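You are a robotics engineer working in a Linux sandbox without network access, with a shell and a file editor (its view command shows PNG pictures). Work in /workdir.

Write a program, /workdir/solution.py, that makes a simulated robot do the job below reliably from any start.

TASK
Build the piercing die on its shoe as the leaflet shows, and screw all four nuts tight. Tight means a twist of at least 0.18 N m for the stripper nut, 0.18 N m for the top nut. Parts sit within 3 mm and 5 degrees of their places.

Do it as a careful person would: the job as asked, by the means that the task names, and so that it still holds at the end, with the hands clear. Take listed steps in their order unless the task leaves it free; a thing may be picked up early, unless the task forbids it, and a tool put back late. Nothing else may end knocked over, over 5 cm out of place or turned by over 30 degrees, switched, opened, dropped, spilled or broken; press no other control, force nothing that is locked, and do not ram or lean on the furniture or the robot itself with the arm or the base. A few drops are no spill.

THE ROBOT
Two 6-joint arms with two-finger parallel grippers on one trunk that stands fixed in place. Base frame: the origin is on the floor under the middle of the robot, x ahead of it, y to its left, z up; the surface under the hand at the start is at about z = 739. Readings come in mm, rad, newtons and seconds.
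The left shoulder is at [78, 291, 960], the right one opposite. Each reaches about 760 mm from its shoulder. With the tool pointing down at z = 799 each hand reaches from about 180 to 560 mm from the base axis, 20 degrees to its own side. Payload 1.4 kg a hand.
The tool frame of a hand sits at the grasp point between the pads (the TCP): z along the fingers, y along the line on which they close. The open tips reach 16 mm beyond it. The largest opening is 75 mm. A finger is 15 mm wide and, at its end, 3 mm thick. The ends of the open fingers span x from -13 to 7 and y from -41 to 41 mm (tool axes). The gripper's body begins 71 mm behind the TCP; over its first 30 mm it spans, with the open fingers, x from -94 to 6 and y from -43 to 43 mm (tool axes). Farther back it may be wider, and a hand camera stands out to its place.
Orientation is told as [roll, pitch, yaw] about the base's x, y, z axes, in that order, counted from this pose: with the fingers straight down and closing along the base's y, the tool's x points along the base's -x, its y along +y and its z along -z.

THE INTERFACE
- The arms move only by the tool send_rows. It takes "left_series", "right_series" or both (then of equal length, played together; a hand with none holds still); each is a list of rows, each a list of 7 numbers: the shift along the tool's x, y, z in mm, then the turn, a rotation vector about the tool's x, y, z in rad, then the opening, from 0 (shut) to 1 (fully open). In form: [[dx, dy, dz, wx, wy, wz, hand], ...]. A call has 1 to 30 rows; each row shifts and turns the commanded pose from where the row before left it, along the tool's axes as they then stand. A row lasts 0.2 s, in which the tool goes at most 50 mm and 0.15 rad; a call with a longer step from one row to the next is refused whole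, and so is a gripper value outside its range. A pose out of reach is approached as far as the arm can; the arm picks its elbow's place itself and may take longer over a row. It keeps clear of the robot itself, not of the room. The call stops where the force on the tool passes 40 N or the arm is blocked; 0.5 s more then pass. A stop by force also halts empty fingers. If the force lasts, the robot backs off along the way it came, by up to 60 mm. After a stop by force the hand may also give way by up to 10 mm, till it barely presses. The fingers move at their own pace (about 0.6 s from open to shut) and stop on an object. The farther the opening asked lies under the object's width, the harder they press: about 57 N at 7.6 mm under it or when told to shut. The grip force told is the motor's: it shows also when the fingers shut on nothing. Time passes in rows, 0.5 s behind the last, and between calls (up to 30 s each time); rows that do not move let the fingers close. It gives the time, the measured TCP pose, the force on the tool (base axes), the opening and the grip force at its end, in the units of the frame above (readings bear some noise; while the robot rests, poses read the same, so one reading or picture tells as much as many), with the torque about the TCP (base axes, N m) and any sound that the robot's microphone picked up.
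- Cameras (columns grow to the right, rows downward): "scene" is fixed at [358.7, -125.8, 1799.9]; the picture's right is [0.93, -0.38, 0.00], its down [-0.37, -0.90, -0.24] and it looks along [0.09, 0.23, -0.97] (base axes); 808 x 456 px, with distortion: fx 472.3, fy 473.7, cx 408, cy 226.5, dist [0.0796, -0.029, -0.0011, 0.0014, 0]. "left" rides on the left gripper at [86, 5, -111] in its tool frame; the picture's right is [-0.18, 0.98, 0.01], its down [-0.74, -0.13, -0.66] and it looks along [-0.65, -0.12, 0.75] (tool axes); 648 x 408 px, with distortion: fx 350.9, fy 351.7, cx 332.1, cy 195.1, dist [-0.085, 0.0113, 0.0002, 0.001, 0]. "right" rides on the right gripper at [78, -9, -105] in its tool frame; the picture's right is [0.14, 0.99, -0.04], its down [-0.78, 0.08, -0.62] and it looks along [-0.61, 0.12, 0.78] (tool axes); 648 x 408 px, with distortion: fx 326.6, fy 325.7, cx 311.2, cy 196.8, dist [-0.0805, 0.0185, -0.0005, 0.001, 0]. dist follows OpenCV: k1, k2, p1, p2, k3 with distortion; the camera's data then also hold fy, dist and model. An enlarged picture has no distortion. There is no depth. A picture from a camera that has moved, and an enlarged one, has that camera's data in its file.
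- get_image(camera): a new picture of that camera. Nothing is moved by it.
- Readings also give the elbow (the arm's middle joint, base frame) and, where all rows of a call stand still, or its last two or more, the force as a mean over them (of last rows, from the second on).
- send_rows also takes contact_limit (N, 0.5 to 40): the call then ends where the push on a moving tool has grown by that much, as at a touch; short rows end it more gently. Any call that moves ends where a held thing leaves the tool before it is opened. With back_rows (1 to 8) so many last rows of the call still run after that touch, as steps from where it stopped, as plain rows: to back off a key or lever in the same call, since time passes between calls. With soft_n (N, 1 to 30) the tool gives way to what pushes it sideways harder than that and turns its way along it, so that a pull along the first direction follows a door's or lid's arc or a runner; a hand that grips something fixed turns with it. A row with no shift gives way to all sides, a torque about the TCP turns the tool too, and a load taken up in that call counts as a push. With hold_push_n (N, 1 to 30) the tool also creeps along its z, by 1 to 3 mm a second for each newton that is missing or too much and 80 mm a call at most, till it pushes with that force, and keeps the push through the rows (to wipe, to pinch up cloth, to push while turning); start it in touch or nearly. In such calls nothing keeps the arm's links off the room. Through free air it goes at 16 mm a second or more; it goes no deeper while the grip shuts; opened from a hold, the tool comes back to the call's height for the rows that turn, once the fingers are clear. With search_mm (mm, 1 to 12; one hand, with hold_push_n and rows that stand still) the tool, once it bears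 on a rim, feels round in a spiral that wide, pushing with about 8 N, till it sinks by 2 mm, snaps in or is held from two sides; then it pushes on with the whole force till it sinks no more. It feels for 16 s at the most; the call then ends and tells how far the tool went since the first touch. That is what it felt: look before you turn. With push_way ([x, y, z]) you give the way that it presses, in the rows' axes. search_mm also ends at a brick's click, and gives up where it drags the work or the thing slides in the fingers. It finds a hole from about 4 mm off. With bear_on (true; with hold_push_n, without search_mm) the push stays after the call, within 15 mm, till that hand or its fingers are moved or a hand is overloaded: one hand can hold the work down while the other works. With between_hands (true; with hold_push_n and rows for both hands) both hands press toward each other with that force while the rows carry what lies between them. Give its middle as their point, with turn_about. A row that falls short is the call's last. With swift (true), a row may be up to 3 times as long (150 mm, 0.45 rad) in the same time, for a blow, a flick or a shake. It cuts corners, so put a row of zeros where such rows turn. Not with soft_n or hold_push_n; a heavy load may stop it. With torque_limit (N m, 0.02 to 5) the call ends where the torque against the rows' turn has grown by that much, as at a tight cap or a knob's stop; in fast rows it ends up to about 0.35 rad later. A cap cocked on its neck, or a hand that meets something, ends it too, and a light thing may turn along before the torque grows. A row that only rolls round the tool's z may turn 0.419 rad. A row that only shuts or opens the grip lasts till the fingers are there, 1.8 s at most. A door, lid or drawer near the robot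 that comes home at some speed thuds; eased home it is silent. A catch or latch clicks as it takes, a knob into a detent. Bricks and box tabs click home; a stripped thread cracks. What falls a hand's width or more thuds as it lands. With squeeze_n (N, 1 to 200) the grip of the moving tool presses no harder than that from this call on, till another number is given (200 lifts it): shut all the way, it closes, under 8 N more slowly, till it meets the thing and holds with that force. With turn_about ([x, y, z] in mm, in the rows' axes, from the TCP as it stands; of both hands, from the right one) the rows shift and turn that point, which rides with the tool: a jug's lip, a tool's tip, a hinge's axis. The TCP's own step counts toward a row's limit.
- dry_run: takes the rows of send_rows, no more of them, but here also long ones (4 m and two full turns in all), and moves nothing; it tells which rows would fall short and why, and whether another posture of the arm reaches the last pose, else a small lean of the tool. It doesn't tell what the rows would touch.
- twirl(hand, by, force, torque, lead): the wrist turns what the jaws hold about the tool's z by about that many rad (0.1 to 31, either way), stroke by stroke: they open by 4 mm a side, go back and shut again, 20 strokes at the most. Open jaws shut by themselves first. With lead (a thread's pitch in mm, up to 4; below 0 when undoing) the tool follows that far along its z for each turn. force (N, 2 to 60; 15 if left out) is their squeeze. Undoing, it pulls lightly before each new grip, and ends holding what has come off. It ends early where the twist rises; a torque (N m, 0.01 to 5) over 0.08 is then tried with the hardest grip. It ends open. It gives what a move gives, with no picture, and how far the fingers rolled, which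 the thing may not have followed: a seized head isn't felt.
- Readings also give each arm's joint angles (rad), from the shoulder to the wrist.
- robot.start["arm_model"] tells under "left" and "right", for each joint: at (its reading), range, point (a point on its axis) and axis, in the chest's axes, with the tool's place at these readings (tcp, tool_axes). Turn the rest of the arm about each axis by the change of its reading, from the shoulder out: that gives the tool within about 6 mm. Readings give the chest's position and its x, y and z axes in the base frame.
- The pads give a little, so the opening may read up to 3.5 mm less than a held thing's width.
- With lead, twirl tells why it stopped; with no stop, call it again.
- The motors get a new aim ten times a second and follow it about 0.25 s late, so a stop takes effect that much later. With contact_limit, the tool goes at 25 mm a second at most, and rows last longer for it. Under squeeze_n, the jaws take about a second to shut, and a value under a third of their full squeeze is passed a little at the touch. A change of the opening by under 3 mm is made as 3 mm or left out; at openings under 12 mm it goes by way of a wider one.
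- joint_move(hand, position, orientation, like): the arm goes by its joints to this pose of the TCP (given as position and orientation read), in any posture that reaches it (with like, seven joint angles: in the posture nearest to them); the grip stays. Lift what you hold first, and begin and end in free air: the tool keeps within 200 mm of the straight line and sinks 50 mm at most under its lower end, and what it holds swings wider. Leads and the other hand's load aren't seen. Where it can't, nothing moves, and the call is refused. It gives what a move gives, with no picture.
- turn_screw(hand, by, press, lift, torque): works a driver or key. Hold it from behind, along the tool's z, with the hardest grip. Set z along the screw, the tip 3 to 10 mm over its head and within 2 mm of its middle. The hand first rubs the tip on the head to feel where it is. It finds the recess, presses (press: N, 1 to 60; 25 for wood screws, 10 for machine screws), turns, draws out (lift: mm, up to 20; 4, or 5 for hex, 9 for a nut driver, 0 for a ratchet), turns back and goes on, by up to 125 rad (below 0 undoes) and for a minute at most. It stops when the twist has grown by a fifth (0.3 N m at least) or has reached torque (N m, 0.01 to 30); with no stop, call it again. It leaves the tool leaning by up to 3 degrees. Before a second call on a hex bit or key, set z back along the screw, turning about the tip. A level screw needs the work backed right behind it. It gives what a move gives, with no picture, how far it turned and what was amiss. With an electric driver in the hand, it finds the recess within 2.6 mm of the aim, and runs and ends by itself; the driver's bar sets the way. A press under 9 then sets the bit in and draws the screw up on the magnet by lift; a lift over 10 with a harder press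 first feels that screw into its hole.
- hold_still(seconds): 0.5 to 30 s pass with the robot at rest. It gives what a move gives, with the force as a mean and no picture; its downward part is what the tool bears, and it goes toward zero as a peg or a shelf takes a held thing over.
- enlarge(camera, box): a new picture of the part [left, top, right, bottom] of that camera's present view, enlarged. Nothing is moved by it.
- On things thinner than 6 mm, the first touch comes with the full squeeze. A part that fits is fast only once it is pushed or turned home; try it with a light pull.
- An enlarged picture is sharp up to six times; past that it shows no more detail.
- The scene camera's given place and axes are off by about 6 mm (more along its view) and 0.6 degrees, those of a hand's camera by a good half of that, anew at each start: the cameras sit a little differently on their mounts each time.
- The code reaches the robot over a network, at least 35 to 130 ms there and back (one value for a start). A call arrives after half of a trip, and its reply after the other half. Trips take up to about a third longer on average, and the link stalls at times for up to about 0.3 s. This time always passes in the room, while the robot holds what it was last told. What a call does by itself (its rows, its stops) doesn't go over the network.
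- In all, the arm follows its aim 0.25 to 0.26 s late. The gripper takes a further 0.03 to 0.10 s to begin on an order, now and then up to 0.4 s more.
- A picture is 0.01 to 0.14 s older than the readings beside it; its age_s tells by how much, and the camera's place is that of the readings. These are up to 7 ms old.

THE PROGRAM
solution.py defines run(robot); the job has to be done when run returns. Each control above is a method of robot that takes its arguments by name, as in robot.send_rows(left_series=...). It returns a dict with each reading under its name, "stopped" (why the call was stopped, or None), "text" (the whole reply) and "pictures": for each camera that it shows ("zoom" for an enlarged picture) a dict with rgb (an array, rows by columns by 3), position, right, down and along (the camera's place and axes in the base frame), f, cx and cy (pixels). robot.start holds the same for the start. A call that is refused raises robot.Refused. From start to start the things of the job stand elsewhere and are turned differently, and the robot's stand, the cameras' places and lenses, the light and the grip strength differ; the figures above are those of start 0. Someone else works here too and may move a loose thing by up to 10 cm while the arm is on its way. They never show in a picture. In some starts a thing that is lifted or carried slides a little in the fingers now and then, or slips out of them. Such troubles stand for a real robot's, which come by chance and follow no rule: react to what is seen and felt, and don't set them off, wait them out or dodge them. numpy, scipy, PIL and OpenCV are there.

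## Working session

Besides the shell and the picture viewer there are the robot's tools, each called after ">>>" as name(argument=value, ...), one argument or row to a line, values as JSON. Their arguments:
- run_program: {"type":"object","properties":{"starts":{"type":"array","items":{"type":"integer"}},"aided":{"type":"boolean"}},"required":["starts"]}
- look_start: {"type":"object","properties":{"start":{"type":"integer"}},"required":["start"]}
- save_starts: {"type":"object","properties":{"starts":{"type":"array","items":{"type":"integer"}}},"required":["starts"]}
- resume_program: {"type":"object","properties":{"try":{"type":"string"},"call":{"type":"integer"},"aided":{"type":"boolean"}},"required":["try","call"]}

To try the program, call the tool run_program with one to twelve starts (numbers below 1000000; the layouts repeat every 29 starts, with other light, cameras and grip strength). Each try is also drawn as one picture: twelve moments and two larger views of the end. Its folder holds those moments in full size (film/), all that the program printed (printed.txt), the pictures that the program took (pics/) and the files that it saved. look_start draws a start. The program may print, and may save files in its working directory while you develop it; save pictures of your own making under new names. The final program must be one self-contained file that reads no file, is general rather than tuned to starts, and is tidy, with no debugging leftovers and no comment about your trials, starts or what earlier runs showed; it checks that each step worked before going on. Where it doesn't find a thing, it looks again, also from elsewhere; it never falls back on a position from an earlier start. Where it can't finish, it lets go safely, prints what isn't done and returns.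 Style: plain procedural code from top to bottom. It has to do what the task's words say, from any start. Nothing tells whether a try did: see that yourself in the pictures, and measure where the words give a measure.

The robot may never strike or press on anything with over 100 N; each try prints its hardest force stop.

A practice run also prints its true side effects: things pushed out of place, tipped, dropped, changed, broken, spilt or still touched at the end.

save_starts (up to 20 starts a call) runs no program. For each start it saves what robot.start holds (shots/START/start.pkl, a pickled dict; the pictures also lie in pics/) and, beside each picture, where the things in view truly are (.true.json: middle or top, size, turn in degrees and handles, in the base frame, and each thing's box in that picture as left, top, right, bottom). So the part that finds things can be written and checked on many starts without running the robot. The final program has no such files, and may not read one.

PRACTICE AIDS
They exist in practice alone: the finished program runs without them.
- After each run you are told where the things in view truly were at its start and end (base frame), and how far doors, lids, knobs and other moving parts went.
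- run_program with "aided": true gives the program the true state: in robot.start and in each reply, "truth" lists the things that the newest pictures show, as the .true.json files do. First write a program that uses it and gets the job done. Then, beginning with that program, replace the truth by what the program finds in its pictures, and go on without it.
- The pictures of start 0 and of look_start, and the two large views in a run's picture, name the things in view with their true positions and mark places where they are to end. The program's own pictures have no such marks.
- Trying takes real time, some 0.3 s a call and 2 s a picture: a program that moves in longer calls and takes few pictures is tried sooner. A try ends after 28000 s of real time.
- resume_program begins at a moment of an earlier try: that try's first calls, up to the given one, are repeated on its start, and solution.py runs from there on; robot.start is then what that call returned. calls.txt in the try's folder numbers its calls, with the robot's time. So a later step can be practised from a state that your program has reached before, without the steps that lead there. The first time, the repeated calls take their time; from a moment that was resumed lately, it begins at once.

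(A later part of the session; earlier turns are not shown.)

```bash
cd /workdir && cat src/55_survey.py
```

```text
# ---------------------------------------------------------- finding things

PLAN_GRAIN = 1.25


def plan_of(view):
    """The view's edges as seen from straight above, as if all lay on the bench, and the plan's corner."""
    if 'plan' not in view.levels:
        eye = view.pose[:3, 3]
        coarse = 4 * PLAN_GRAIN
        grid = lambda xs, ys: np.stack(np.broadcast_arrays(xs[None, :], ys[:, None], world.table), -1)
        xs, ys = np.arange(100, 900, coarse), np.arange(-700, 700, coarse)
        points = grid(xs, ys)
        seen = length(points - eye) < 2 * (eye[2] - world.table)
        seen[seen] = in_sight(view, points[seen])
        seen[:8, :8] |= not seen.any()
        column, row, width, height = cv2.boundingRect(seen.astype(np.uint8))
        seen = np.kron(cv2.erode(seen.astype(np.uint8), None)[row:row + height, column:column + width], np.ones((4, 4), np.float32))
        corner = np.array([xs[column], ys[row]]) - 1.5 * PLAN_GRAIN
        points = grid(*(start + PLAN_GRAIN * np.arange(4 * count) for start, count in zip(corner, (width, height))))
        blur = int(np.clip(.6 * PLAN_GRAIN * view.lens[0, 0] / (eye[2] - world.table), 1, 4))
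        image = sample(smoothed(view, blur), pixels(view.lens, carry(inverse(view.pose), points)))
        view.levels['plan'] = edge_field(image) * seen[..., None], corner
    return view.levels['plan']


def resting(form, lean):
    """The pose of a shape that stands (0), lies (a quarter turn) or is upside down (a half) on level 0."""
    pose = frame(axes=rotation([0, lean, 0])) @ frame(-form.top * world.scale / 2 * UP)
    return shifted(pose, (form.solids[:, 2].max() * abs(np.sin(lean)) + form.top / 2 * abs(np.cos(lean))) * world.scale * UP)


def peaks(scores, count, apart):
    """Rows and columns of the highest scores that lie some cells apart."""
    found = []
    while len(found) < count and scores.max() > .1:
        row, column = np.unravel_index(scores.argmax(), scores.shape)
        cv2.circle(scores, (int(column), int(row)), apart, 0, -1)
        found.append((row, column))
    return found


def match_face(view, form, lean, level, count):
    """The poses on a level at which the outline of a shape's upper face matches a view best."""
    field, corner = plan_of(view)
    eye, rest = view.pose[:3, 3], resting(form, lean)
    points, ways = model_edges(form, carry(inverse(rest), 1e4 * UP), .5)
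    points, ways = carry(rest, points * world.scale), ways @ rest[:3, :3].T
    face = abs(ways[:, 2]) < .8
    height = np.median(points[face, 2])
    face &= abs(points[:, 2] - height) < 3.5
    zoom = (eye[2] - world.table) / (eye[2] - level - height)
    grain = max(PLAN_GRAIN, zoom * length(points[face, :2]).max() / 20)
    field = cv2.resize(field, None, fx=PLAN_GRAIN / grain, fy=PLAN_GRAIN / grain, interpolation=cv2.INTER_AREA)
    field = np.pad(cv2.GaussianBlur(field, (0, 0), .7), ((21, 21), (21, 21), (0, 0)))
    yaws = [0.] if form.circular and abs(np.sin(lean)) < .1 else np.arange(56 if lean else 28) * np.pi / 28
    scores = []
    for yaw in yaws:
        axes = rotation(yaw * UP)[:2].T
        columns, rows = np.round(points[face] @ axes * zoom / grain + 21).astype(int).T
        template = np.zeros((43, 43, 2), np.float32)
        np.add.at(template, (rows, columns), -doubled(ways[face] @ axes) / face.sum())
        scores.append(cv2.matchTemplate(field, template, cv2.TM_CCORR))
    turns, poses = np.argmax(scores, 0), []
    for row, column in peaks(np.max(scores, 0) * grain / PLAN_GRAIN, count, 8):
        place = corner + (np.array([column, row]) + .5) * grain - PLAN_GRAIN / 2
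        poses.append(upright(np.r_[eye[:2] + (place - eye[:2]) / zoom, level], yaws[turns[row, column]]) @ rest)
    return poses


def match_post(view, form, level, count):
    """The poses on a level at which a tall round shape matches a view best, sought on rings round the camera."""
    field, corner = plan_of(view)
    field = cv2.GaussianBlur(field, (0, 0), 1.2)
    eye = view.pose[:3, 3]
    turns = np.exp(1j * (np.arctan2(view.pose[1, 2], view.pose[0, 2]) + np.arange(-2, 2, .008))).astype(np.complex64)
    radii = np.arange(0, 1.5 * (eye[2] - level), 2.5)
    flat = lambda points: (points[:, 0] + 1j * points[:, 1]) * (eye[2] - world.table) / (eye[2] - points[:, 2])
    scores = []
    for ring, radius in enumerate(radii):
        if ring % 10 == 0:
            points, ways = model_edges(form, np.array([-radius - 12, 0, eye[2] - level]) / world.scale, 6)
        at = points * world.scale + [radius, 0, level]
        places = (np.outer(flat(at), turns) + complex(*(eye[:2] - corner))) / PLAN_GRAIN
        edges = sample(field, np.dstack([places.real, places.imag])).view(np.complex64)[..., 0]
        scores.append(-(np.exp(-2j * np.angle(flat(at + .01 * ways) - flat(at))) @ edges / turns ** 2).real / len(at))
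    places = [radii[row] * turns[column] for row, column in peaks(np.array(scores), count, 7)]
    return [frame([eye[0] + place.real, eye[1] + place.imag, level]) for place in places]


def right_tint(view, thing):
    """Whether a thing is as much redder than green, and greener than blue, as its material."""
    colours = colours_of(view, thing)
    if colours is None:
        return False
    red, green, blue = (colours / view.grey).T
    tint = np.median(np.array([red - green, green - blue]) / (red + green + blue + 20), 1)
    low, high = TINTS[thing.shape.material]
    return np.all((low <= tint) & (tint <= high))


def appraise(view, edges, thing, sway):
    """Fits a proposed thing to a view, and notes how well it agrees (worth) and how large it seems (size)."""
    thing.worth, thing.size = 0, 1
    if not right_tint(view, thing):
        return
    if max(thing.shape.radius, thing.shape.top) > 30:
        thing.pose = at_height(search_picture(edges, thing, 16, grain=1.5), view, thing.pose[2, 3])
    spread, reaches = ([10, 10, 10], (7, 5, 3, 2)) if thing.shape.material == 'red' else ([4, 4, 30 * sway], (4, 2, 1))
    fit = fit_thing([edges], thing, spread + [sway, sway, .06], reaches)
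    if fit.share > .5 and fit.least > .35 and fit.count > 40:
        thing.pose, thing.worth = at_height(fit.pose, view, thing.pose[2, 3]), (fit.share - .45) ** 2 * fit.count
        if thing.shape.material == 'brass':
            free = fit_thing([edges], thing, [30, 30, 30, .01, .01, .02], (1.5, 1))
            thing.size = length(fit.pose[:3, 3] - view.pose[:3, 3]) / length(free.pose[:3, 3] - view.pose[:3, 3])


def at_height(pose, view, height):
    """The pose moved to a height along a view's line of sight."""
    sight = pose[:3, 3] - view.pose[:3, 3]
    return shifted(pose, sight * (height - pose[2, 3]) / sight[2])


def leaning(thing):
    """Things like a plate that lies flat on the bench, but with an edge up on something next to it."""
    long, wide = solids_of(thing)[0, 2:4]
    for edge in np.array([(long, 0, 0), (-long, 0, 0), (0, wide, 0), (0, -wide, 0)]):
        rise = max(level_under(carry(thing.pose, part * edge)) for part in (.5, 1, 1.5)) - world.table
        for slope in np.array([.55, .9]) * min(rise / length(edge), .75) if rise else ():
            pose = thing.pose @ frame(slope * length(edge) * UP, rotation(np.arcsin(slope) * np.cross(unit(edge), UP)))
            yield new_thing(thing.kind, pose)


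def proposals(view, kind, rests, sway=.01, dropped=False):
    """Things of a kind that a view may show in any of the rests (lean and height); a plate that was dropped may also lean."""
    form, found = SHAPES[kind], []
    edges = prepared(view, kind, 1.2 * (view.pose[2, 3] - world.table))
    for lean, height in rests:
        if height + form.top > view.pose[2, 3] - 40:
            continue
        post = form.top > 3 * form.radius and not lean
        for pose in match_post(edges, form, height, 4) if post else match_face(edges, form, lean, height, 8):
            found.append(new_thing(kind, pose))
            appraise(view, edges, found[-1], sway)
            if dropped and not form.circular and not lean and height == world.table:
                for thing in leaning(new_thing(kind, pose)):
                    thing.pose = at_height(shifted(thing.pose, (height - thing.pose[2, 3]) * UP), view, thing.pose[2, 3])
                    appraise(view, edges, thing, .15)
                    found.append(thing)
    return [thing for thing in found if thing.worth > .3]


def merged(found):
    """The things of the right size that the proposals amount to, the surest first."""
    things = []
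    for thing in sorted(found, key=lambda thing: -thing.worth):
        for other in things:
            shift = middle_of(thing) - middle_of(other)
            if length(shift) < 15 and abs(shift[2]) < 5 and abs(lean_of(thing.pose) - lean_of(other.pose)) < .5:
                other.worth += thing.worth
                other.pose = shifted(other.pose, shift * thing.worth / other.worth)
                other.size += (thing.size - other.size) * thing.worth / other.worth
                break
        else:
            things.append(Record(**vars(thing)))
    return sorted((thing for thing in things if .93 < thing.size < 1.04), key=lambda thing: -thing.worth)


def view_over(place, height=165., tilt=0., arm=None, turn=0.):
    """Takes a hand to where its camera sees a place, with about that tilt and turned by about that much either way."""
    arm = arm or min(arms.values(), key=lambda arm: length(place - SHOULDERS[arm.hand]))
    poses = np.array([upright(place, yaw) for yaw in YAWS])[:, None] @ [viewpoint(arm, np.zeros(3), 0, tilt, height) for tilt in TILTS]
    ahead = .5 * bearing(arm, place) if place[0] > 330 else -1.3 * np.sign(SHOULDERS[arm.hand][1])
    turns = abs(wrapped(YAWS - (yaw_of(arm.pose) if turn else ahead)))
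    costs = pose_costs(arm, poses, 0, 0, obstacles(arm.held)) + shade_costs(arm, poses, place)
    costs += 8 * (turns[:, None] - turn) ** 2 + 15 * (TILTS - tilt) ** 2
    park(other_arm(arm))
    if np.isinf(costs).all():
        goal = viewpoint(arm, place, bearing(arm, place), .8, height + 40)
    else:
        goal = poses[np.unravel_index(costs.argmin(), costs.shape)]
    arm.grip = 0.
    travel(arm, goal)
    return arm


def views_over(places, height=165., arm=None):
    """Whole views of places, one after the other. In the corners next to the robot the hand looks both ways."""
    for place in places:
        for turn in (0, 2.5) if place[0] <= 330 and abs(place[1]) > 200 else (0,):
            with suppress(Unfinished):
                yield place, whole_view(view_over(place, height, 0, arm, turn))


def bench_places(shift):
    xs = np.arange(260, 600, 100) + shift
    return [np.array([x, y + shift, world.table]) for row, y in enumerate(range(-400, 401, 160)) for x in xs[::(-1) ** row]]


def places_round(place):
    """Where to look for something that was at a place: there, round it, and then all over the bench."""
    near = [place] + [place + 130 * way for way in PRISM_FACES[:16:3]]
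    return [np.r_[np.clip(spot[:2], [230, -520], [680, 520]), world.table] for spot in near] + bench_places(0)


def move_die(base, pose):
    shoe = pose @ inverse(base.seat)
    for thing in fitted():
        thing.pose = shoe @ thing.seat


def standing(base):
    """The pose of a part of the die, made level and brought near to the height that it has while the die is on the bench."""
    error = base.pose[2, 3] - world.table - base.seat[2, 3]
    return shifted(level(base.pose), (np.clip(error, -7, 7) - error) * UP)


def match_die(view, base):
    """Seeks the die in a view by the part that the next one goes on; tells whether it is there."""
    start, fits = standing(base), []
    for error in (-.06, 0, .06):
        for pose in match_face(view, base.shape, 0, start[2, 3] + error * (view.pose[2, 3] - start[2, 3]), 3):
            move_die(base, upright(pose[:3, 3], yaw_of(start) + wrapped(yaw_of(pose) - yaw_of(start), np.pi)))
            fits.append(fit_thing([view], base, [20, 20, 20, .05, .05, .06], (8, 4, 2, 1)))
    best = max((fit for fit in fits if fit.count > 100), key=lambda fit: (fit.share - .5) * fit.count, default=None)
    seen = best is not None and best.share > .56
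    move_die(base, level(at_height(best.pose, view, start[2, 3])) if seen else start)
    return seen


def find_die(base, arm=None):
    if not any(match_die(view, base) for _, view in views_over(places_round(base.pose[:3, 3]), 200, arm)):
        raise Unfinished('the %s is not to be seen' % base.kind)


def shoe_in_scene():
    """Seeks the shoe with the scene camera; tells whether it shows."""
    scene = make_view(world.robot.start['pictures']['scene'])
    places = pixels(scene.lens, carry(inverse(scene.pose), [(x, y, world.table) for x in (200, 680) for y in (-280, 300)]))
    box = np.clip(np.r_[places.min(0), places.max(0)], 0, scene.rgb.shape[1::-1] * 2).astype(int)
    return match_die(make_view(world.robot.enlarge(camera='scene', box=box.tolist())['pictures']['zoom']), world.shoe)


def get_bearings():
    """Finds the shoe and calibrates both arms on it, anew if it has been moved meanwhile."""
    for attempt in range(3):
        for arm in arms.values():
            park(arm)
        if attempt == 2 or not shoe_in_scene():
            find_die(world.shoe)
        before, world.sightings = world.shoe.pose, []
        if all(calibrate(arm) for arm in arms.values()):
            measured, world.shoe.pose = world.shoe.pose, before
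            if attempt == 2 or not shoe_in_scene() or length(difference(before, world.shoe.pose)[:2]) < 8:
                world.shoe.pose = measured
                return
    raise Unfinished('the cameras on the hands do not make out the shoe')


def lacking(kind):
    return next(len(step.places) for step in STEPS if step.kind == kind) - len(loose(kind) + fitted(kind))


def level_under(place):
    """The height of the highest known thing at a place, else that of the bench."""
    covers = [cover_of(thing) for thing in world.things]
    return max([world.table] + [pose[2, 3] + solids[0, 6] for pose, solids in covers if beside(carry(inverse(pose), place), solids[0]) < 2])


def take_note(kind, thing):
    """Enters a thing in the list; a rack is entered together with the parts in it, the stripper plate with its stand."""
    if kind in RACKS:
        world.things += [new_thing(kind, thing.pose @ frame([x, 0, PERCHES[kind] * world.scale])) for x in solids_of(thing)[1:3, 0]]
        thing = new_thing('rack', thing.pose)
    elif kind in PERCHES:
        world.things.append(new_thing('stand', shifted(thing.pose, (world.table - thing.pose[2, 3]) * UP)))
    world.things.append(thing)


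def survey():
    """Finds the parts in views of the whole bench. Of things that look alike, those of the right size count."""
    found = {step.kind: [] for step in STEPS}
    for shift in (0, 55):
        world.things = [world.shoe]
        for _, view in views_over(bench_places(shift)):
            for kind in found:
                perch = 0 if kind in RACKS else PERCHES.get(kind, 0)
                found[kind] += proposals(view, RACKS.get(kind, kind), [(0, world.table + perch * world.scale)])
        entries = [(kind, thing) for kind in found for thing in merged(found[kind])]
        for kind, thing in sorted(entries, key=lambda entry: max(entry[1].size - .98, 0) / .012 - np.log(entry[1].worth)):
            thing.pose = level(thing.pose)
            if thing.worth > 8 and all(level_under(thing.pose[:3, 3] + 7 * way) == world.table for way in PRISM_FACES[::4]):
                if lacking(kind):
                    take_note(kind, thing)
                elif kind.endswith('nut'):
                    thing.kind = 'stranger'
                    world.things.append(thing)
        if not any(lacking(step.kind) for step in STEPS):
            break
    places = [thing.pose[:3, 3] for thing in world.things if thing.kind != 'stranger']
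    world.bench = (places @ PRISM_FACES[:16].T).max(0)


def off_colour(view):
    """How much, from 0 to 1, each pixel's colour differs from the bench's; shadows don't count."""
    if 'off' not in view.levels:
        hues = np.log(smoothed(view, 2) + 6)
        hues -= hues.mean(2, keepdims=True)
        bench = np.array([(x, y, world.table) for x in range(200, 720, 8) for y in range(-560, 560, 8)])
        bench = bench[in_sight(view, bench, world.things) & (off_bench(bench) < 40)]
        usual = np.median(sample(hues, pixels(view.lens, carry(inverse(view.pose), bench))[None])[0], 0) if len(bench) else hues
        view.levels['off'] = np.clip((length(hues - usual) - .03) / .07, 0, 1)
    return view.levels['off']


def match_patch(view, thing, reach, turns):
    """Shifts and turns a thing on the bench till it covers a patch of another colour best; gives how well, up to 1."""
    eye, middle = view.pose[:3, 3], middle_of(thing)
    zoom = (eye[2] - world.table) / (eye[2] - middle[2])
    half = int(zoom * (thing.shape.top / 2 + 2 * thing.shape.radius) + 6 + reach)
    grid = eye + zoom * (middle - eye) + np.mgrid[-half:half + 1, -half:half + 1, :1].reshape(3, -1).T
    grid, seen = grid.reshape(2 * half + 1, -1, 3), in_sight(view, grid).reshape(2 * half + 1, -1)
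    field = (sample(off_colour(view), pixels(view.lens, carry(inverse(view.pose), grid))) - .4) * seen
    grid, best = grid[reach:-reach, reach:-reach], -1
    for yaws in (turns, (-.1, -.05, .05, .1), (-.02, .02)):
        for pose in [turned(thing.pose, yaw * UP, middle_of(thing)) for yaw in yaws]:
            back = inverse(pose)
            inside = hidden(carry(back, grid).reshape(-1, 3), carry(back, eye), [solid_hull(solid, 0) for solid in solids_of(thing)])
            inside = inside.reshape(grid.shape[:2]).astype(np.float32)
            ring = cv2.dilate(inside, np.ones((7, 7))) - inside
            scores = cv2.matchTemplate(field, inside / (inside.sum() + 1) - ring / (ring.sum() + 1), cv2.TM_CCORR)
            if scores.max() > best:
                shift = np.array(np.unravel_index(scores.argmax(), scores.shape)) - reach
                best, thing.pose = scores.max(), shifted(pose, np.r_[shift / zoom, 0])
    return best


def fallen(view, kind):
    """Things of a kind that may lie on their side on the bench, where a view shows unknown patches of about their size."""
    form, eye, found = SHAPES[kind], view.pose[:3, 3], []
    _, _, patches, centres = cv2.connectedComponentsWithStats((off_colour(view) > .6).astype(np.uint8))
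    for area, centre in zip(patches[1:, 4], centres[1:]):
        thing = new_thing(kind, resting(form, np.pi / 2))
        ray = view.pose[:3, :3] @ inverse(view.lens) @ np.r_[centre, 1]
        depth = (world.table + middle_of(thing)[2] - eye[2]) / min(ray[2], -.01)
        middle, size = eye + depth * ray, area * (depth / view.lens[0, 0]) ** 2 / (2 * form.radius * form.top)
        if ray[2] < -.5 and .2 < size < 2 and off_bench(middle) < 60 and in_sight(view, middle[None], world.things)[0]:
            thing.pose = shifted(thing.pose, middle - middle_of(thing))
            thing.worth, thing.size = 60 * (match_patch(view, thing, 10, np.arange(24) * np.pi / 12) - .4), 1
            if thing.worth > 0 and right_tint(view, thing):
                found.append(right_way_round(view, thing))
    return found


def right_way_round(view, thing):
    """Settles what a fallen part's patch leaves open: a punch's head is its dark end, and a short part shows its turn by its edges."""
    ways = [new_thing(thing.kind, turned(thing.pose, yaw * UP, middle_of(thing))) for yaw in YAWS[::3]]
    if thing.kind in RACKS:
        ends = carry(inverse(view.pose), [carry(way.pose, .95 * thing.shape.top * world.scale * UP) for way in ways[::6]])
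        thing.pose = ways[6 * sample(smoothed(view, 4), pixels(view.lens, ends)[None])[0].sum(1).argmin()].pose
        return thing
    edges = prepared(view, thing.kind, length(middle_of(thing) - view.pose[:3, 3]))
    for way in ways:
        appraise(view, edges, way, .01)
    thing.worth /= 10
    return max(ways + [thing], key=lambda way: way.worth)


def lying_about(view, kind, place, lost, sway):
    """Things of a kind, not known yet, that a view shows in any rest on the bench or on the things near a place."""
    form = SHAPES[kind]
    leans = np.arange(1 if kind in RACKS else 1 + form.turns) * np.pi / 2
    perch = world.table + PERCHES.get(kind, 0) * world.scale
    heights = {level_under(place + [x, y, 0]) for x in range(-60, 61, 15) for y in range(-60, 61, 15)} | {world.table, perch}
    heights = {round((height - world.table) / 6): height for height in sorted(heights, reverse=True)}.values()
    found, things = proposals(view, kind, [(lean, height) for lean in leans for height in heights], sway, True), []
    for thing in merged(found + fallen(view, kind) if form.waist and form.radius < 40 else found):
        middle, foot = middle_of(thing), box_corners(thing)[:, 2].min()
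        perched = kind in PERCHES and lean_of(thing.pose) < .2 and abs(foot - perch) < 4
        grounds = [level_under(middle)] + [world.table] * bool(.15 < lean_of(thing.pose) < 1)
        supported = abs(foot - grounds).min() < 6 + 20 * sway or perched and (not lost or length(middle - middle_of(lost)) < 130)
        hidden_part = len(visible_edges(view, thing, thing.pose, world.things, 3)[0]) < .4 * len(visible_edges(view, thing, thing.pose, [], 3)[0])
        sight = unit(middle - view.pose[:3, 3])
        known = any(length(np.cross(sight, middle - middle_of(other))) < 15 for other in world.things if other.shape is form)
        if supported and not hidden_part and not known and off_bench(middle) < 125 + 100 * form.plain:
            things.append(thing)
    return things


def settled(thing):
    """The thing, set exactly on the face on which it nearly rests."""
    rest = upright((0, 0, 0), yaw_of(thing.pose)) @ resting(thing.shape, round(2 * lean_of(thing.pose) / np.pi) * np.pi / 2)
    turn = difference(thing.pose, rest)[3:]
    if length(turn) < .1:
        thing.pose = turned(thing.pose, turn, middle_of(thing))
    return thing


def seek(kind, lost):
    """Looks for a part, first where it was lost, and makes sure of it by a close look from another side.
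    Parts in whose place it lies have been knocked away, and are sought in their turn.
    """
    best = Record(worth=0)
    for place, view in views_over(places_round(middle_of(lost or world.shoe))):
        with suppress(Unfinished):
            for guess in lying_about(view, kind, place, lost, .01)[:2]:
                middle = middle_of(guess)
                arm = view_over(middle, 60 + top_of(guess) - middle[2], .3, turn=.7)
                for thing in lying_about(look(arm, box_corners(guess, 25)), kind, middle, lost, .1):
                    if thing.worth > best.worth and length(middle_of(thing) - middle) < 20:
                        best = thing
                if best.worth > 4:
                    break
        if best.worth > 4:
            break
    if best.worth < 1.5:
        raise Unfinished('a %s is not to be found' % kind)
    cover, solids = cover_of(best)
    knocked = [other for step in STEPS for other in loose(step.kind) if abs(box_corners(best)[:, 2].min() - other.pose[2, 3]) < 4
               and lean_of(best.pose) < .1 and beside(carry(inverse(cover), other.pose[:3, 3]), solids[0]) < 5]
    world.things = obstacles(*knocked) + [settled(best)]
```

```bash
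cd /workdir && cat src/10_base.py src/20_parts.py src/80_job.py; cat tmp/ln.py
```

```text
"""Builds the piercing die on its shoe and screws its four nuts tight.

Lengths are in mm and angles in rad. A pose is a 4 x 4 matrix; the pose of a
part has its origin in the middle of the part's foot, with z up.
"""
from collections import namedtuple
from contextlib import suppress
from types import SimpleNamespace as Record

import cv2
import numpy as np

HANDS = ('left', 'right')
UP = np.array([0., 0., 1.])

world = Record()
arms = {}


class Unfinished(Exception):
    """A step that could not be done."""


class Missing(Exception):
    """A thing, given as the argument, is not where it should be."""


# ---------------------------------------------------------------- geometry

def rotation(vector):
    return cv2.Rodrigues(np.asarray(vector, float))[0]


def rotation_vector(pose):
    return cv2.Rodrigues(np.ascontiguousarray(pose[:3, :3]))[0].ravel()


def frame(place=(0, 0, 0), axes=np.eye(3)):
    pose = np.eye(4)
    pose[:3, :3], pose[:3, 3] = axes, place
    return pose


def upright(place, yaw=0.):
    return frame(place, rotation(yaw * UP))


def inverse(pose):
    return np.linalg.inv(pose)


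def carry(pose, points):
    return np.asarray(points, float) @ pose[:3, :3].T + pose[:3, 3]


def shifted(pose, shift):
    return frame(shift) @ pose


def turned(pose, vector, about=None):
    """The pose turned by a rotation vector about a point (its own origin if none is given)."""
    about = pose[:3, 3] if about is None else np.asarray(about, float)
    return frame(about, rotation(vector)) @ frame(-about) @ pose


def difference(start, end):
    """Shift and rotation vector from one pose to another, in the base's axes."""
    return np.r_[end[:3, 3] - start[:3, 3], rotation_vector(end[:3, :3] @ start[:3, :3].T)]


def stepped(pose, step):
    return shifted(turned(pose, step[3:]), step[:3])


def yaw_of(pose):
    return np.arctan2(-pose[0, 1], pose[1, 1])


def level(pose):
    return upright(pose[:3, 3], yaw_of(pose))


def lean_of(pose):
    return np.arccos(np.clip(pose[2, 2], -1, 1))


def wrapped(angle, period=2 * np.pi):
    return (angle + period / 2) % period - period / 2


def length(vectors):
    return np.linalg.norm(vectors, axis=-1)


def unit(vectors):
    return vectors / (length(vectors)[..., None] + 1e-12)


def tool_axes(yaw, tilt):
    """Fingers down, camera behind them as seen along yaw, then tilted to point forward."""
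    return rotation(yaw * UP) @ rotation([0, np.pi - tilt, 0])


# ------------------------------------------------------------------- parts
# Shapes at nominal size; the true size is measured as one factor, world.scale.
# A solid is an upright prism with rounded corners:
# (x, y, half length, half width, corner radius, foot, top, chamfer at the top).
# A hole is (x, y, diameter, height of its rim).
# A grip is (x, y, height of the finger tips, width, closing direction or None for any).
# A handle is a grip that serves only to bring a part nearer.
# A waist is (height, width) of the place where a part is taken if it has fallen over, by so many quarter turns at most.
# A plain shape shows no edges but its outline. A shape with a pitch is wound like a spring.
# A shape that dangles is held by so little that it swings between the pads at a light touch.

def rod(x, y, diameter, foot, top, chamfer=0.):
    return (x, y, diameter / 2, diameter / 2, diameter / 2, foot, top, chamfer)


def slab(long, wide, radius, foot, top):
    return (0, 0, long / 2, wide / 2, radius, foot, top, 0.)


def hole_pair(x, diameter, height):
    return [(x, 0, diameter, height), (-x, 0, diameter, height)]


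def shape(material, solids, holes=(), grips=(), handles=(), waist=None, turns=1, plain=False, pitch=0., dangles=False):
    return Record(material=material, solids=np.array(solids, float), holes=list(holes), grips=list(grips), handles=list(handles),
                  waist=waist, turns=turns if waist else 0, plain=plain, pitch=pitch, dangles=dangles,
                  circular=all(s[0] == s[1] == 0 and s[2] == s[3] == s[4] for s in solids),
                  top=max(s[6] for s in solids), radius=max(np.hypot(s[2] - s[4], s[3] - s[4]) + s[4] for s in solids))


ACROSS, ALONG = 0., np.pi / 2
SHAPES = {
    'shoe': shape('steel', [slab(172, 66, 8, 0, 22)] + [rod(x, 0, 5.9, 22, 48.3, 1.1) for x in (36, -36)]
                  + [rod(x, y, 5, 22, 29, 1.1) for x in (36, -36) for y in (15, -15)],
                  hole_pair(66, 14.6, 22) + hole_pair(12, 20.6, 22)),
    'die button': shape('brass', [rod(0, 0, 19.8, 0, 16)], [(0, 0, 8.6, 16)], [(0, 0, 10, 19.8, None)], waist=(9, 19.8)),
    'strip guide': shape('steel', [slab(16, 44, 1.5, 0, 11)], [(0, 0, 6.8, 11), (0, 15, 5.8, 11), (0, -15, 5.8, 11)],
                         [(0, 0, 3.5, 44, ACROSS), (0, 0, 3.5, 16, ALONG)], waist=(6, 44)),
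    'stripper plate': shape('copper', [slab(88, 44, 3, 0, 8)], hole_pair(36, 6.8, 8) + hole_pair(12, 8.6, 8),
                            [(0, 0, -2, 44, ACROSS), (0, 0, 3, 44, ACROSS)]),
    'stripper nut': shape('brass', [rod(0, 0, 23.4, 4, 14), rod(0, 0, 16, 0, 4)], [(0, 0, 6.8, 14)],
                          [(0, 0, 4.5, 23.6, None)], waist=(9, 23.6), turns=2),
    'guide pillar': shape('polished', [rod(0, 0, 13.8, 0, 92.2, .8)], [], [(0, 0, 48, 13.8, None)], waist=(62, 13.8), plain=True),
    'die spring': shape('red', [rod(0, 0, 23.8, 0, 50)], [], [(0, 0, 28, 24.6, None)], waist=(36, 24.6), plain=True, pitch=4.4),
    'punch plate': shape('steel', [slab(172, 50, 8, 0, 16)] + [rod(x, 0, 5.9, 16, 34, 1.1) for x in (36, -36)],
                         hole_pair(66, 14.6, 16) + hole_pair(12, 8.6, 16), [(0, 0, 3.5, 50, ACROSS)],
                         [(x, 0, 19.5, 5.9, None) for x in (36, -36)]),
    'headed punch': shape('polished', [rod(0, 0, 12.8, 54, 59), rod(0, 0, 7.8, 0, 54)], [], [(0, 0, 52.5, 12.8, None)],
                          waist=(56, 12.8), dangles=True),
    'backing plate': shape('blue', [slab(96, 38, 4, 0, 10.5), rod(0, 0, 18, 10.5, 20, 1)], hole_pair(36, 6.8, 10.5) + hole_pair(12, 14, 0),
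                           [(0, 0, 3.5, 38, ACROSS), (0, 0, 13.5, 18, None)], waist=(5, 38), turns=2),
    'top nut': shape('steel', [rod(0, 0, 25.4, 4, 14), rod(0, 0, 16, 0, 4)], [(0, 0, 6.8, 14)],
                     [(0, 0, 4.5, 25.6, None)], waist=(9, 25.6), turns=2),
    'pillar rack': shape('wood', [slab(103, 49.5, 2, 0, 28)] + [rod(x, 0, 13.8, 28, 100, 1.5) for x in (27, -27)]),
    'punch rack': shape('wood', [slab(95, 49.5, 2, 0, 28)] + [rod(x, 0, 7.8, 28, 62) for x in (25, -25)]
                        + [rod(x, 0, 12.8, 62, 67) for x in (25, -25)]),
    'rack': shape('wood', [slab(104, 50, 2, 0, 28.5)]),
    'stand': shape('steel', [slab(100, 56, 3, 0, 10)]),
}
RACKS = {'guide pillar': 'pillar rack', 'headed punch': 'punch rack'}
# Heights over the bench at which parts wait in their racks or on their stand.
PERCHES = {'guide pillar': 8, 'headed punch': 8, 'stripper plate': 16}
# Least and greatest shares of red over green and of green over blue.
TINTS = {'steel': ((-.08, -.075), (.07, .08)), 'polished': ((-.1, -.06), (.12, .15)), 'brass': ((-.06, .075), (.2, .4)),
         'copper': ((.035, .01), (.25, .23)), 'red': ((.09, -.1), (.6, .14)), 'blue': ((-.15, -.2), (.03, .035)),
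         'wood': ((-.03, 0), (.13, .16))}

# The leaflet's steps: the part, its places along the base part, the heights over the base part's foot at which it first
# touches and at which it is home, how far short of home the fingers have to let go, from how much higher it goes home
# all the same, the push that takes it there, and whether the other hand has to look on.
Step = namedtuple('Step', 'kind places base entry home short slack push watched')
STEPS = [Step('die button', (12, -12), 'shoe', 22, 14, 2.5, 1.7, 28, False),
         Step('strip guide', (36, -36), 'shoe', 48.3, 22, 0, 1.7, 10, False),
         Step('stripper plate', (0,), 'shoe', 48.3, 33, 0, 1.7, 10, False),
         Step('stripper nut', (36, -36), 'shoe', 48.3, 41, 0, 0, 6, True),
         Step('guide pillar', (66, -66), 'shoe', 22, 4, 0, 11.5, 10, True),
         Step('die spring', (66, -66), 'shoe', 96, 22, 0, 8, 8, False),
         Step('punch plate', (0,), 'shoe', 96, 72, 0, 3, 10, True),
         Step('headed punch', (12, -12), 'punch plate', 16, -37, 2.5, 33, 8, True),
         Step('backing plate', (0,), 'punch plate', 34, 16, 0, 1.7, 10, False),
         Step('top nut', (36, -36), 'punch plate', 34, 26.5, 0, 0, 6, True)]


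def new_thing(kind, pose):
    return Record(kind=kind, shape=SHAPES[kind], pose=pose, seat=None)


def solids_of(thing):
    return thing.shape.solids * world.scale


def middle_of(thing):
    return carry(thing.pose, thing.shape.top * world.scale / 2 * UP)


def box_corners(thing, margin=0.):
    long, wide = solids_of(thing)[:, 2:4].max(0)
    corners = carry(thing.pose, [(x, y, z) for x in (long, -long) for y in (wide, -wide) for z in (0, thing.shape.top * world.scale)])
    return corners + 1.4 * margin * unit((corners - middle_of(thing)) * [1, 1, 0])


def top_of(thing):
    return box_corners(thing)[:, 2].max()


def fitted(kind=None):
    return [thing for thing in world.things if thing.seat is not None and kind in (None, thing.kind)]


def loose(kind):
    return [thing for thing in world.things if thing.kind == kind and thing.seat is None]


def obstacles(*but):
    return [thing for thing in world.things if not any(thing is other for other in but)]

# ----------------------------------------------------------------- the job

# A step fails, or a picture shows too little to reckon with.
MISHAPS = (Unfinished, cv2.error, np.linalg.LinAlgError, ValueError, IndexError)


def shift_part(grasp):
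    grip_part(grasp)
    lift_part(grasp.arm)
    set_down(grasp.arm, grasp.goal)


def choose_grasp(kind, goal, rise):
    """The best grasp on a loose part of a kind; one that has fallen over is first stood up, one that lies awkwardly brought nearer."""
    for thing in loose(kind):
        if lean_of(thing.pose) > .6:
            tumble = best_righting(thing, goal, rise)
            if not tumble:
                world.things = obstacles(thing)
                raise Unfinished('a fallen %s cannot be stood up' % kind)
            if tumble.final:
                return tumble
            shift_part(tumble)
            raise Missing(thing)
    for _ in range(3):
        things = list(filter(lies_on_die, loose(kind))) or loose(kind)
        grasps = [grasp for grasp in (best_grasp(thing, goal, rise) for thing in things) if grasp]
        best = min(grasps, key=lambda grasp: grasp.cost, default=None)
        if best and best.cost < 9 + world.variety:
            break
        relays = [grasp for grasp in (best_relay(thing, goal, rise) for thing in things) if grasp]
        relay = min(relays, key=lambda grasp: grasp.cost, default=None)
        if not relay or best and best.cost < relay.cost + (10 if kind in RACKS else 3):
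            break
        shift_part(relay)
        best = None
    if not best:
        raise Unfinished('no %s can be reached' % kind)
    return best


def place_part(step, base, home, entry):
    """Takes a part to its place on the die and lets go; gives the hand, the part and its seat."""
    grasp = choose_grasp(step.kind, shifted(level(base.pose) @ home, step.short * UP), entry - step.short + 14)
    arm, thing, goal = grasp.arm, grasp.thing, inverse(level(base.pose)) @ grasp.goal
    grip_part(grasp)
    try:
        (start_nut if step.kind.endswith('nut') else insert)(arm, base, goal, entry - step.short, step)
        let_go(arm)
        if step.short:
            press_on_top(arm, thing, base.pose @ goal, step.push)
    except Missing:
        if length(difference(thing.pose, base.pose @ goal)[:2]) > 10:
            raise
        let_go(arm)
    rise_clear(arm)
    return arm, thing, shifted(goal, -step.short * UP)


def fit_part(step, place):
    """Puts a part in its place, screws it tight if it is a nut, and checks that it is home."""
    base, nut = fitted(step.base)[0], step.kind.endswith('nut')
    home = frame(np.array([place, 0, step.home]) * world.scale)
    entry = (step.entry - step.home) * world.scale
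    started = nut and nut_on_stud(step.kind, base, home)
    arm, thing, seat = (None, started, home) if started else place_part(step, base, home, entry)
    if nut:
        arm = screw_down(thing, base, seat, entry)
    inspect(arm, thing, base, seat, entry)
    thing.seat = base.seat @ seat


def empty_hands():
    for arm in arms.values():
        if arm.held:
            set_down(arm, best_spot(arm))


def build(step, place):
    """Fits a part, seeking it when it is lost and trying in other ways when that fails."""
    lost, failures, trouble = None, 0, Unfinished('the %s keeps getting lost' % step.kind)
    for _ in range(24):
        world.variety = min(2. * failures, 4.)
        try:
            empty_hands()
            if lost and lies_on_die(lost):
                find_die(fitted(step.base)[0])
            if lacking(step.kind) and (lost or not loose(step.kind)):
                seek(step.kind, lost)
            lost = None
            return fit_part(step._replace(push=28) if failures >= 2 and step.slack else step, place)
        except Missing as missing:
            lost = missing.args[0]
            world.things = obstacles(lost)
            failures += .2
        except MISHAPS as failure:
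            trouble, failures = Unfinished(failure), failures + 1
            if failures > 5:
                break
    raise trouble


def run(robot):
    start_up(robot)
    try:
        get_bearings()
        survey()
        for step in STEPS:
            base = fitted(step.base)[0]
            for place in sorted(step.places, key=lambda x: -carry(base.pose, [x, 0, 0])[0]):
                build(step, place)
        print('The die is built and its four nuts are tight.')
    except MISHAPS + (robot.Refused,) as trouble:
        left = ['%d x %s' % (len(step.places) - len(fitted(step.kind)), step.kind) for step in STEPS if len(fitted(step.kind)) < len(step.places)]
        print('Stopped because %s. Not fitted: %s.' % (trouble, ', '.join(left)))
    with suppress(Missing, robot.Refused, *MISHAPS):
        empty_hands()
    for arm in arms.values():
        with suppress(Missing, robot.Refused, *MISHAPS):
            park(arm)
exec(open('/workdir/tmp/rp.py').read())
for run,st,k,c0,pl in (('124',5,'stripper plate',678,(419,-6)),('127',9,'punch plate',523,(327,-5)),('131',3,'strip guide',276,(459,35))):
    run='047_start'+run;restore(None,'/workdir/runs/%s/state_%d.pkl'%(run,st));P=pics_of('/workdir/runs/'+run)
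    world.things=obstacles(min(loose(k),key=lambda t:t.pose[0,3]))
    if k=='punch plate': world.things=obstacles(*loose('stripper plate'))
    for c in [c for c in P if c>=c0 and P[c].split('_')[-1][:-5] in HANDS][:7]:
        a=replay(run,c,P[c].split('_')[-1][:-5],0);v=make_view(a.pic,a);t=time.time()
        r=lying_about(v,k,np.r_[pl,world.table],None,.01)
        print(c,[(brief(x)[len(k):],round(float(x.worth),1)) for x in r[:3]],round(time.time()-t,1))
```

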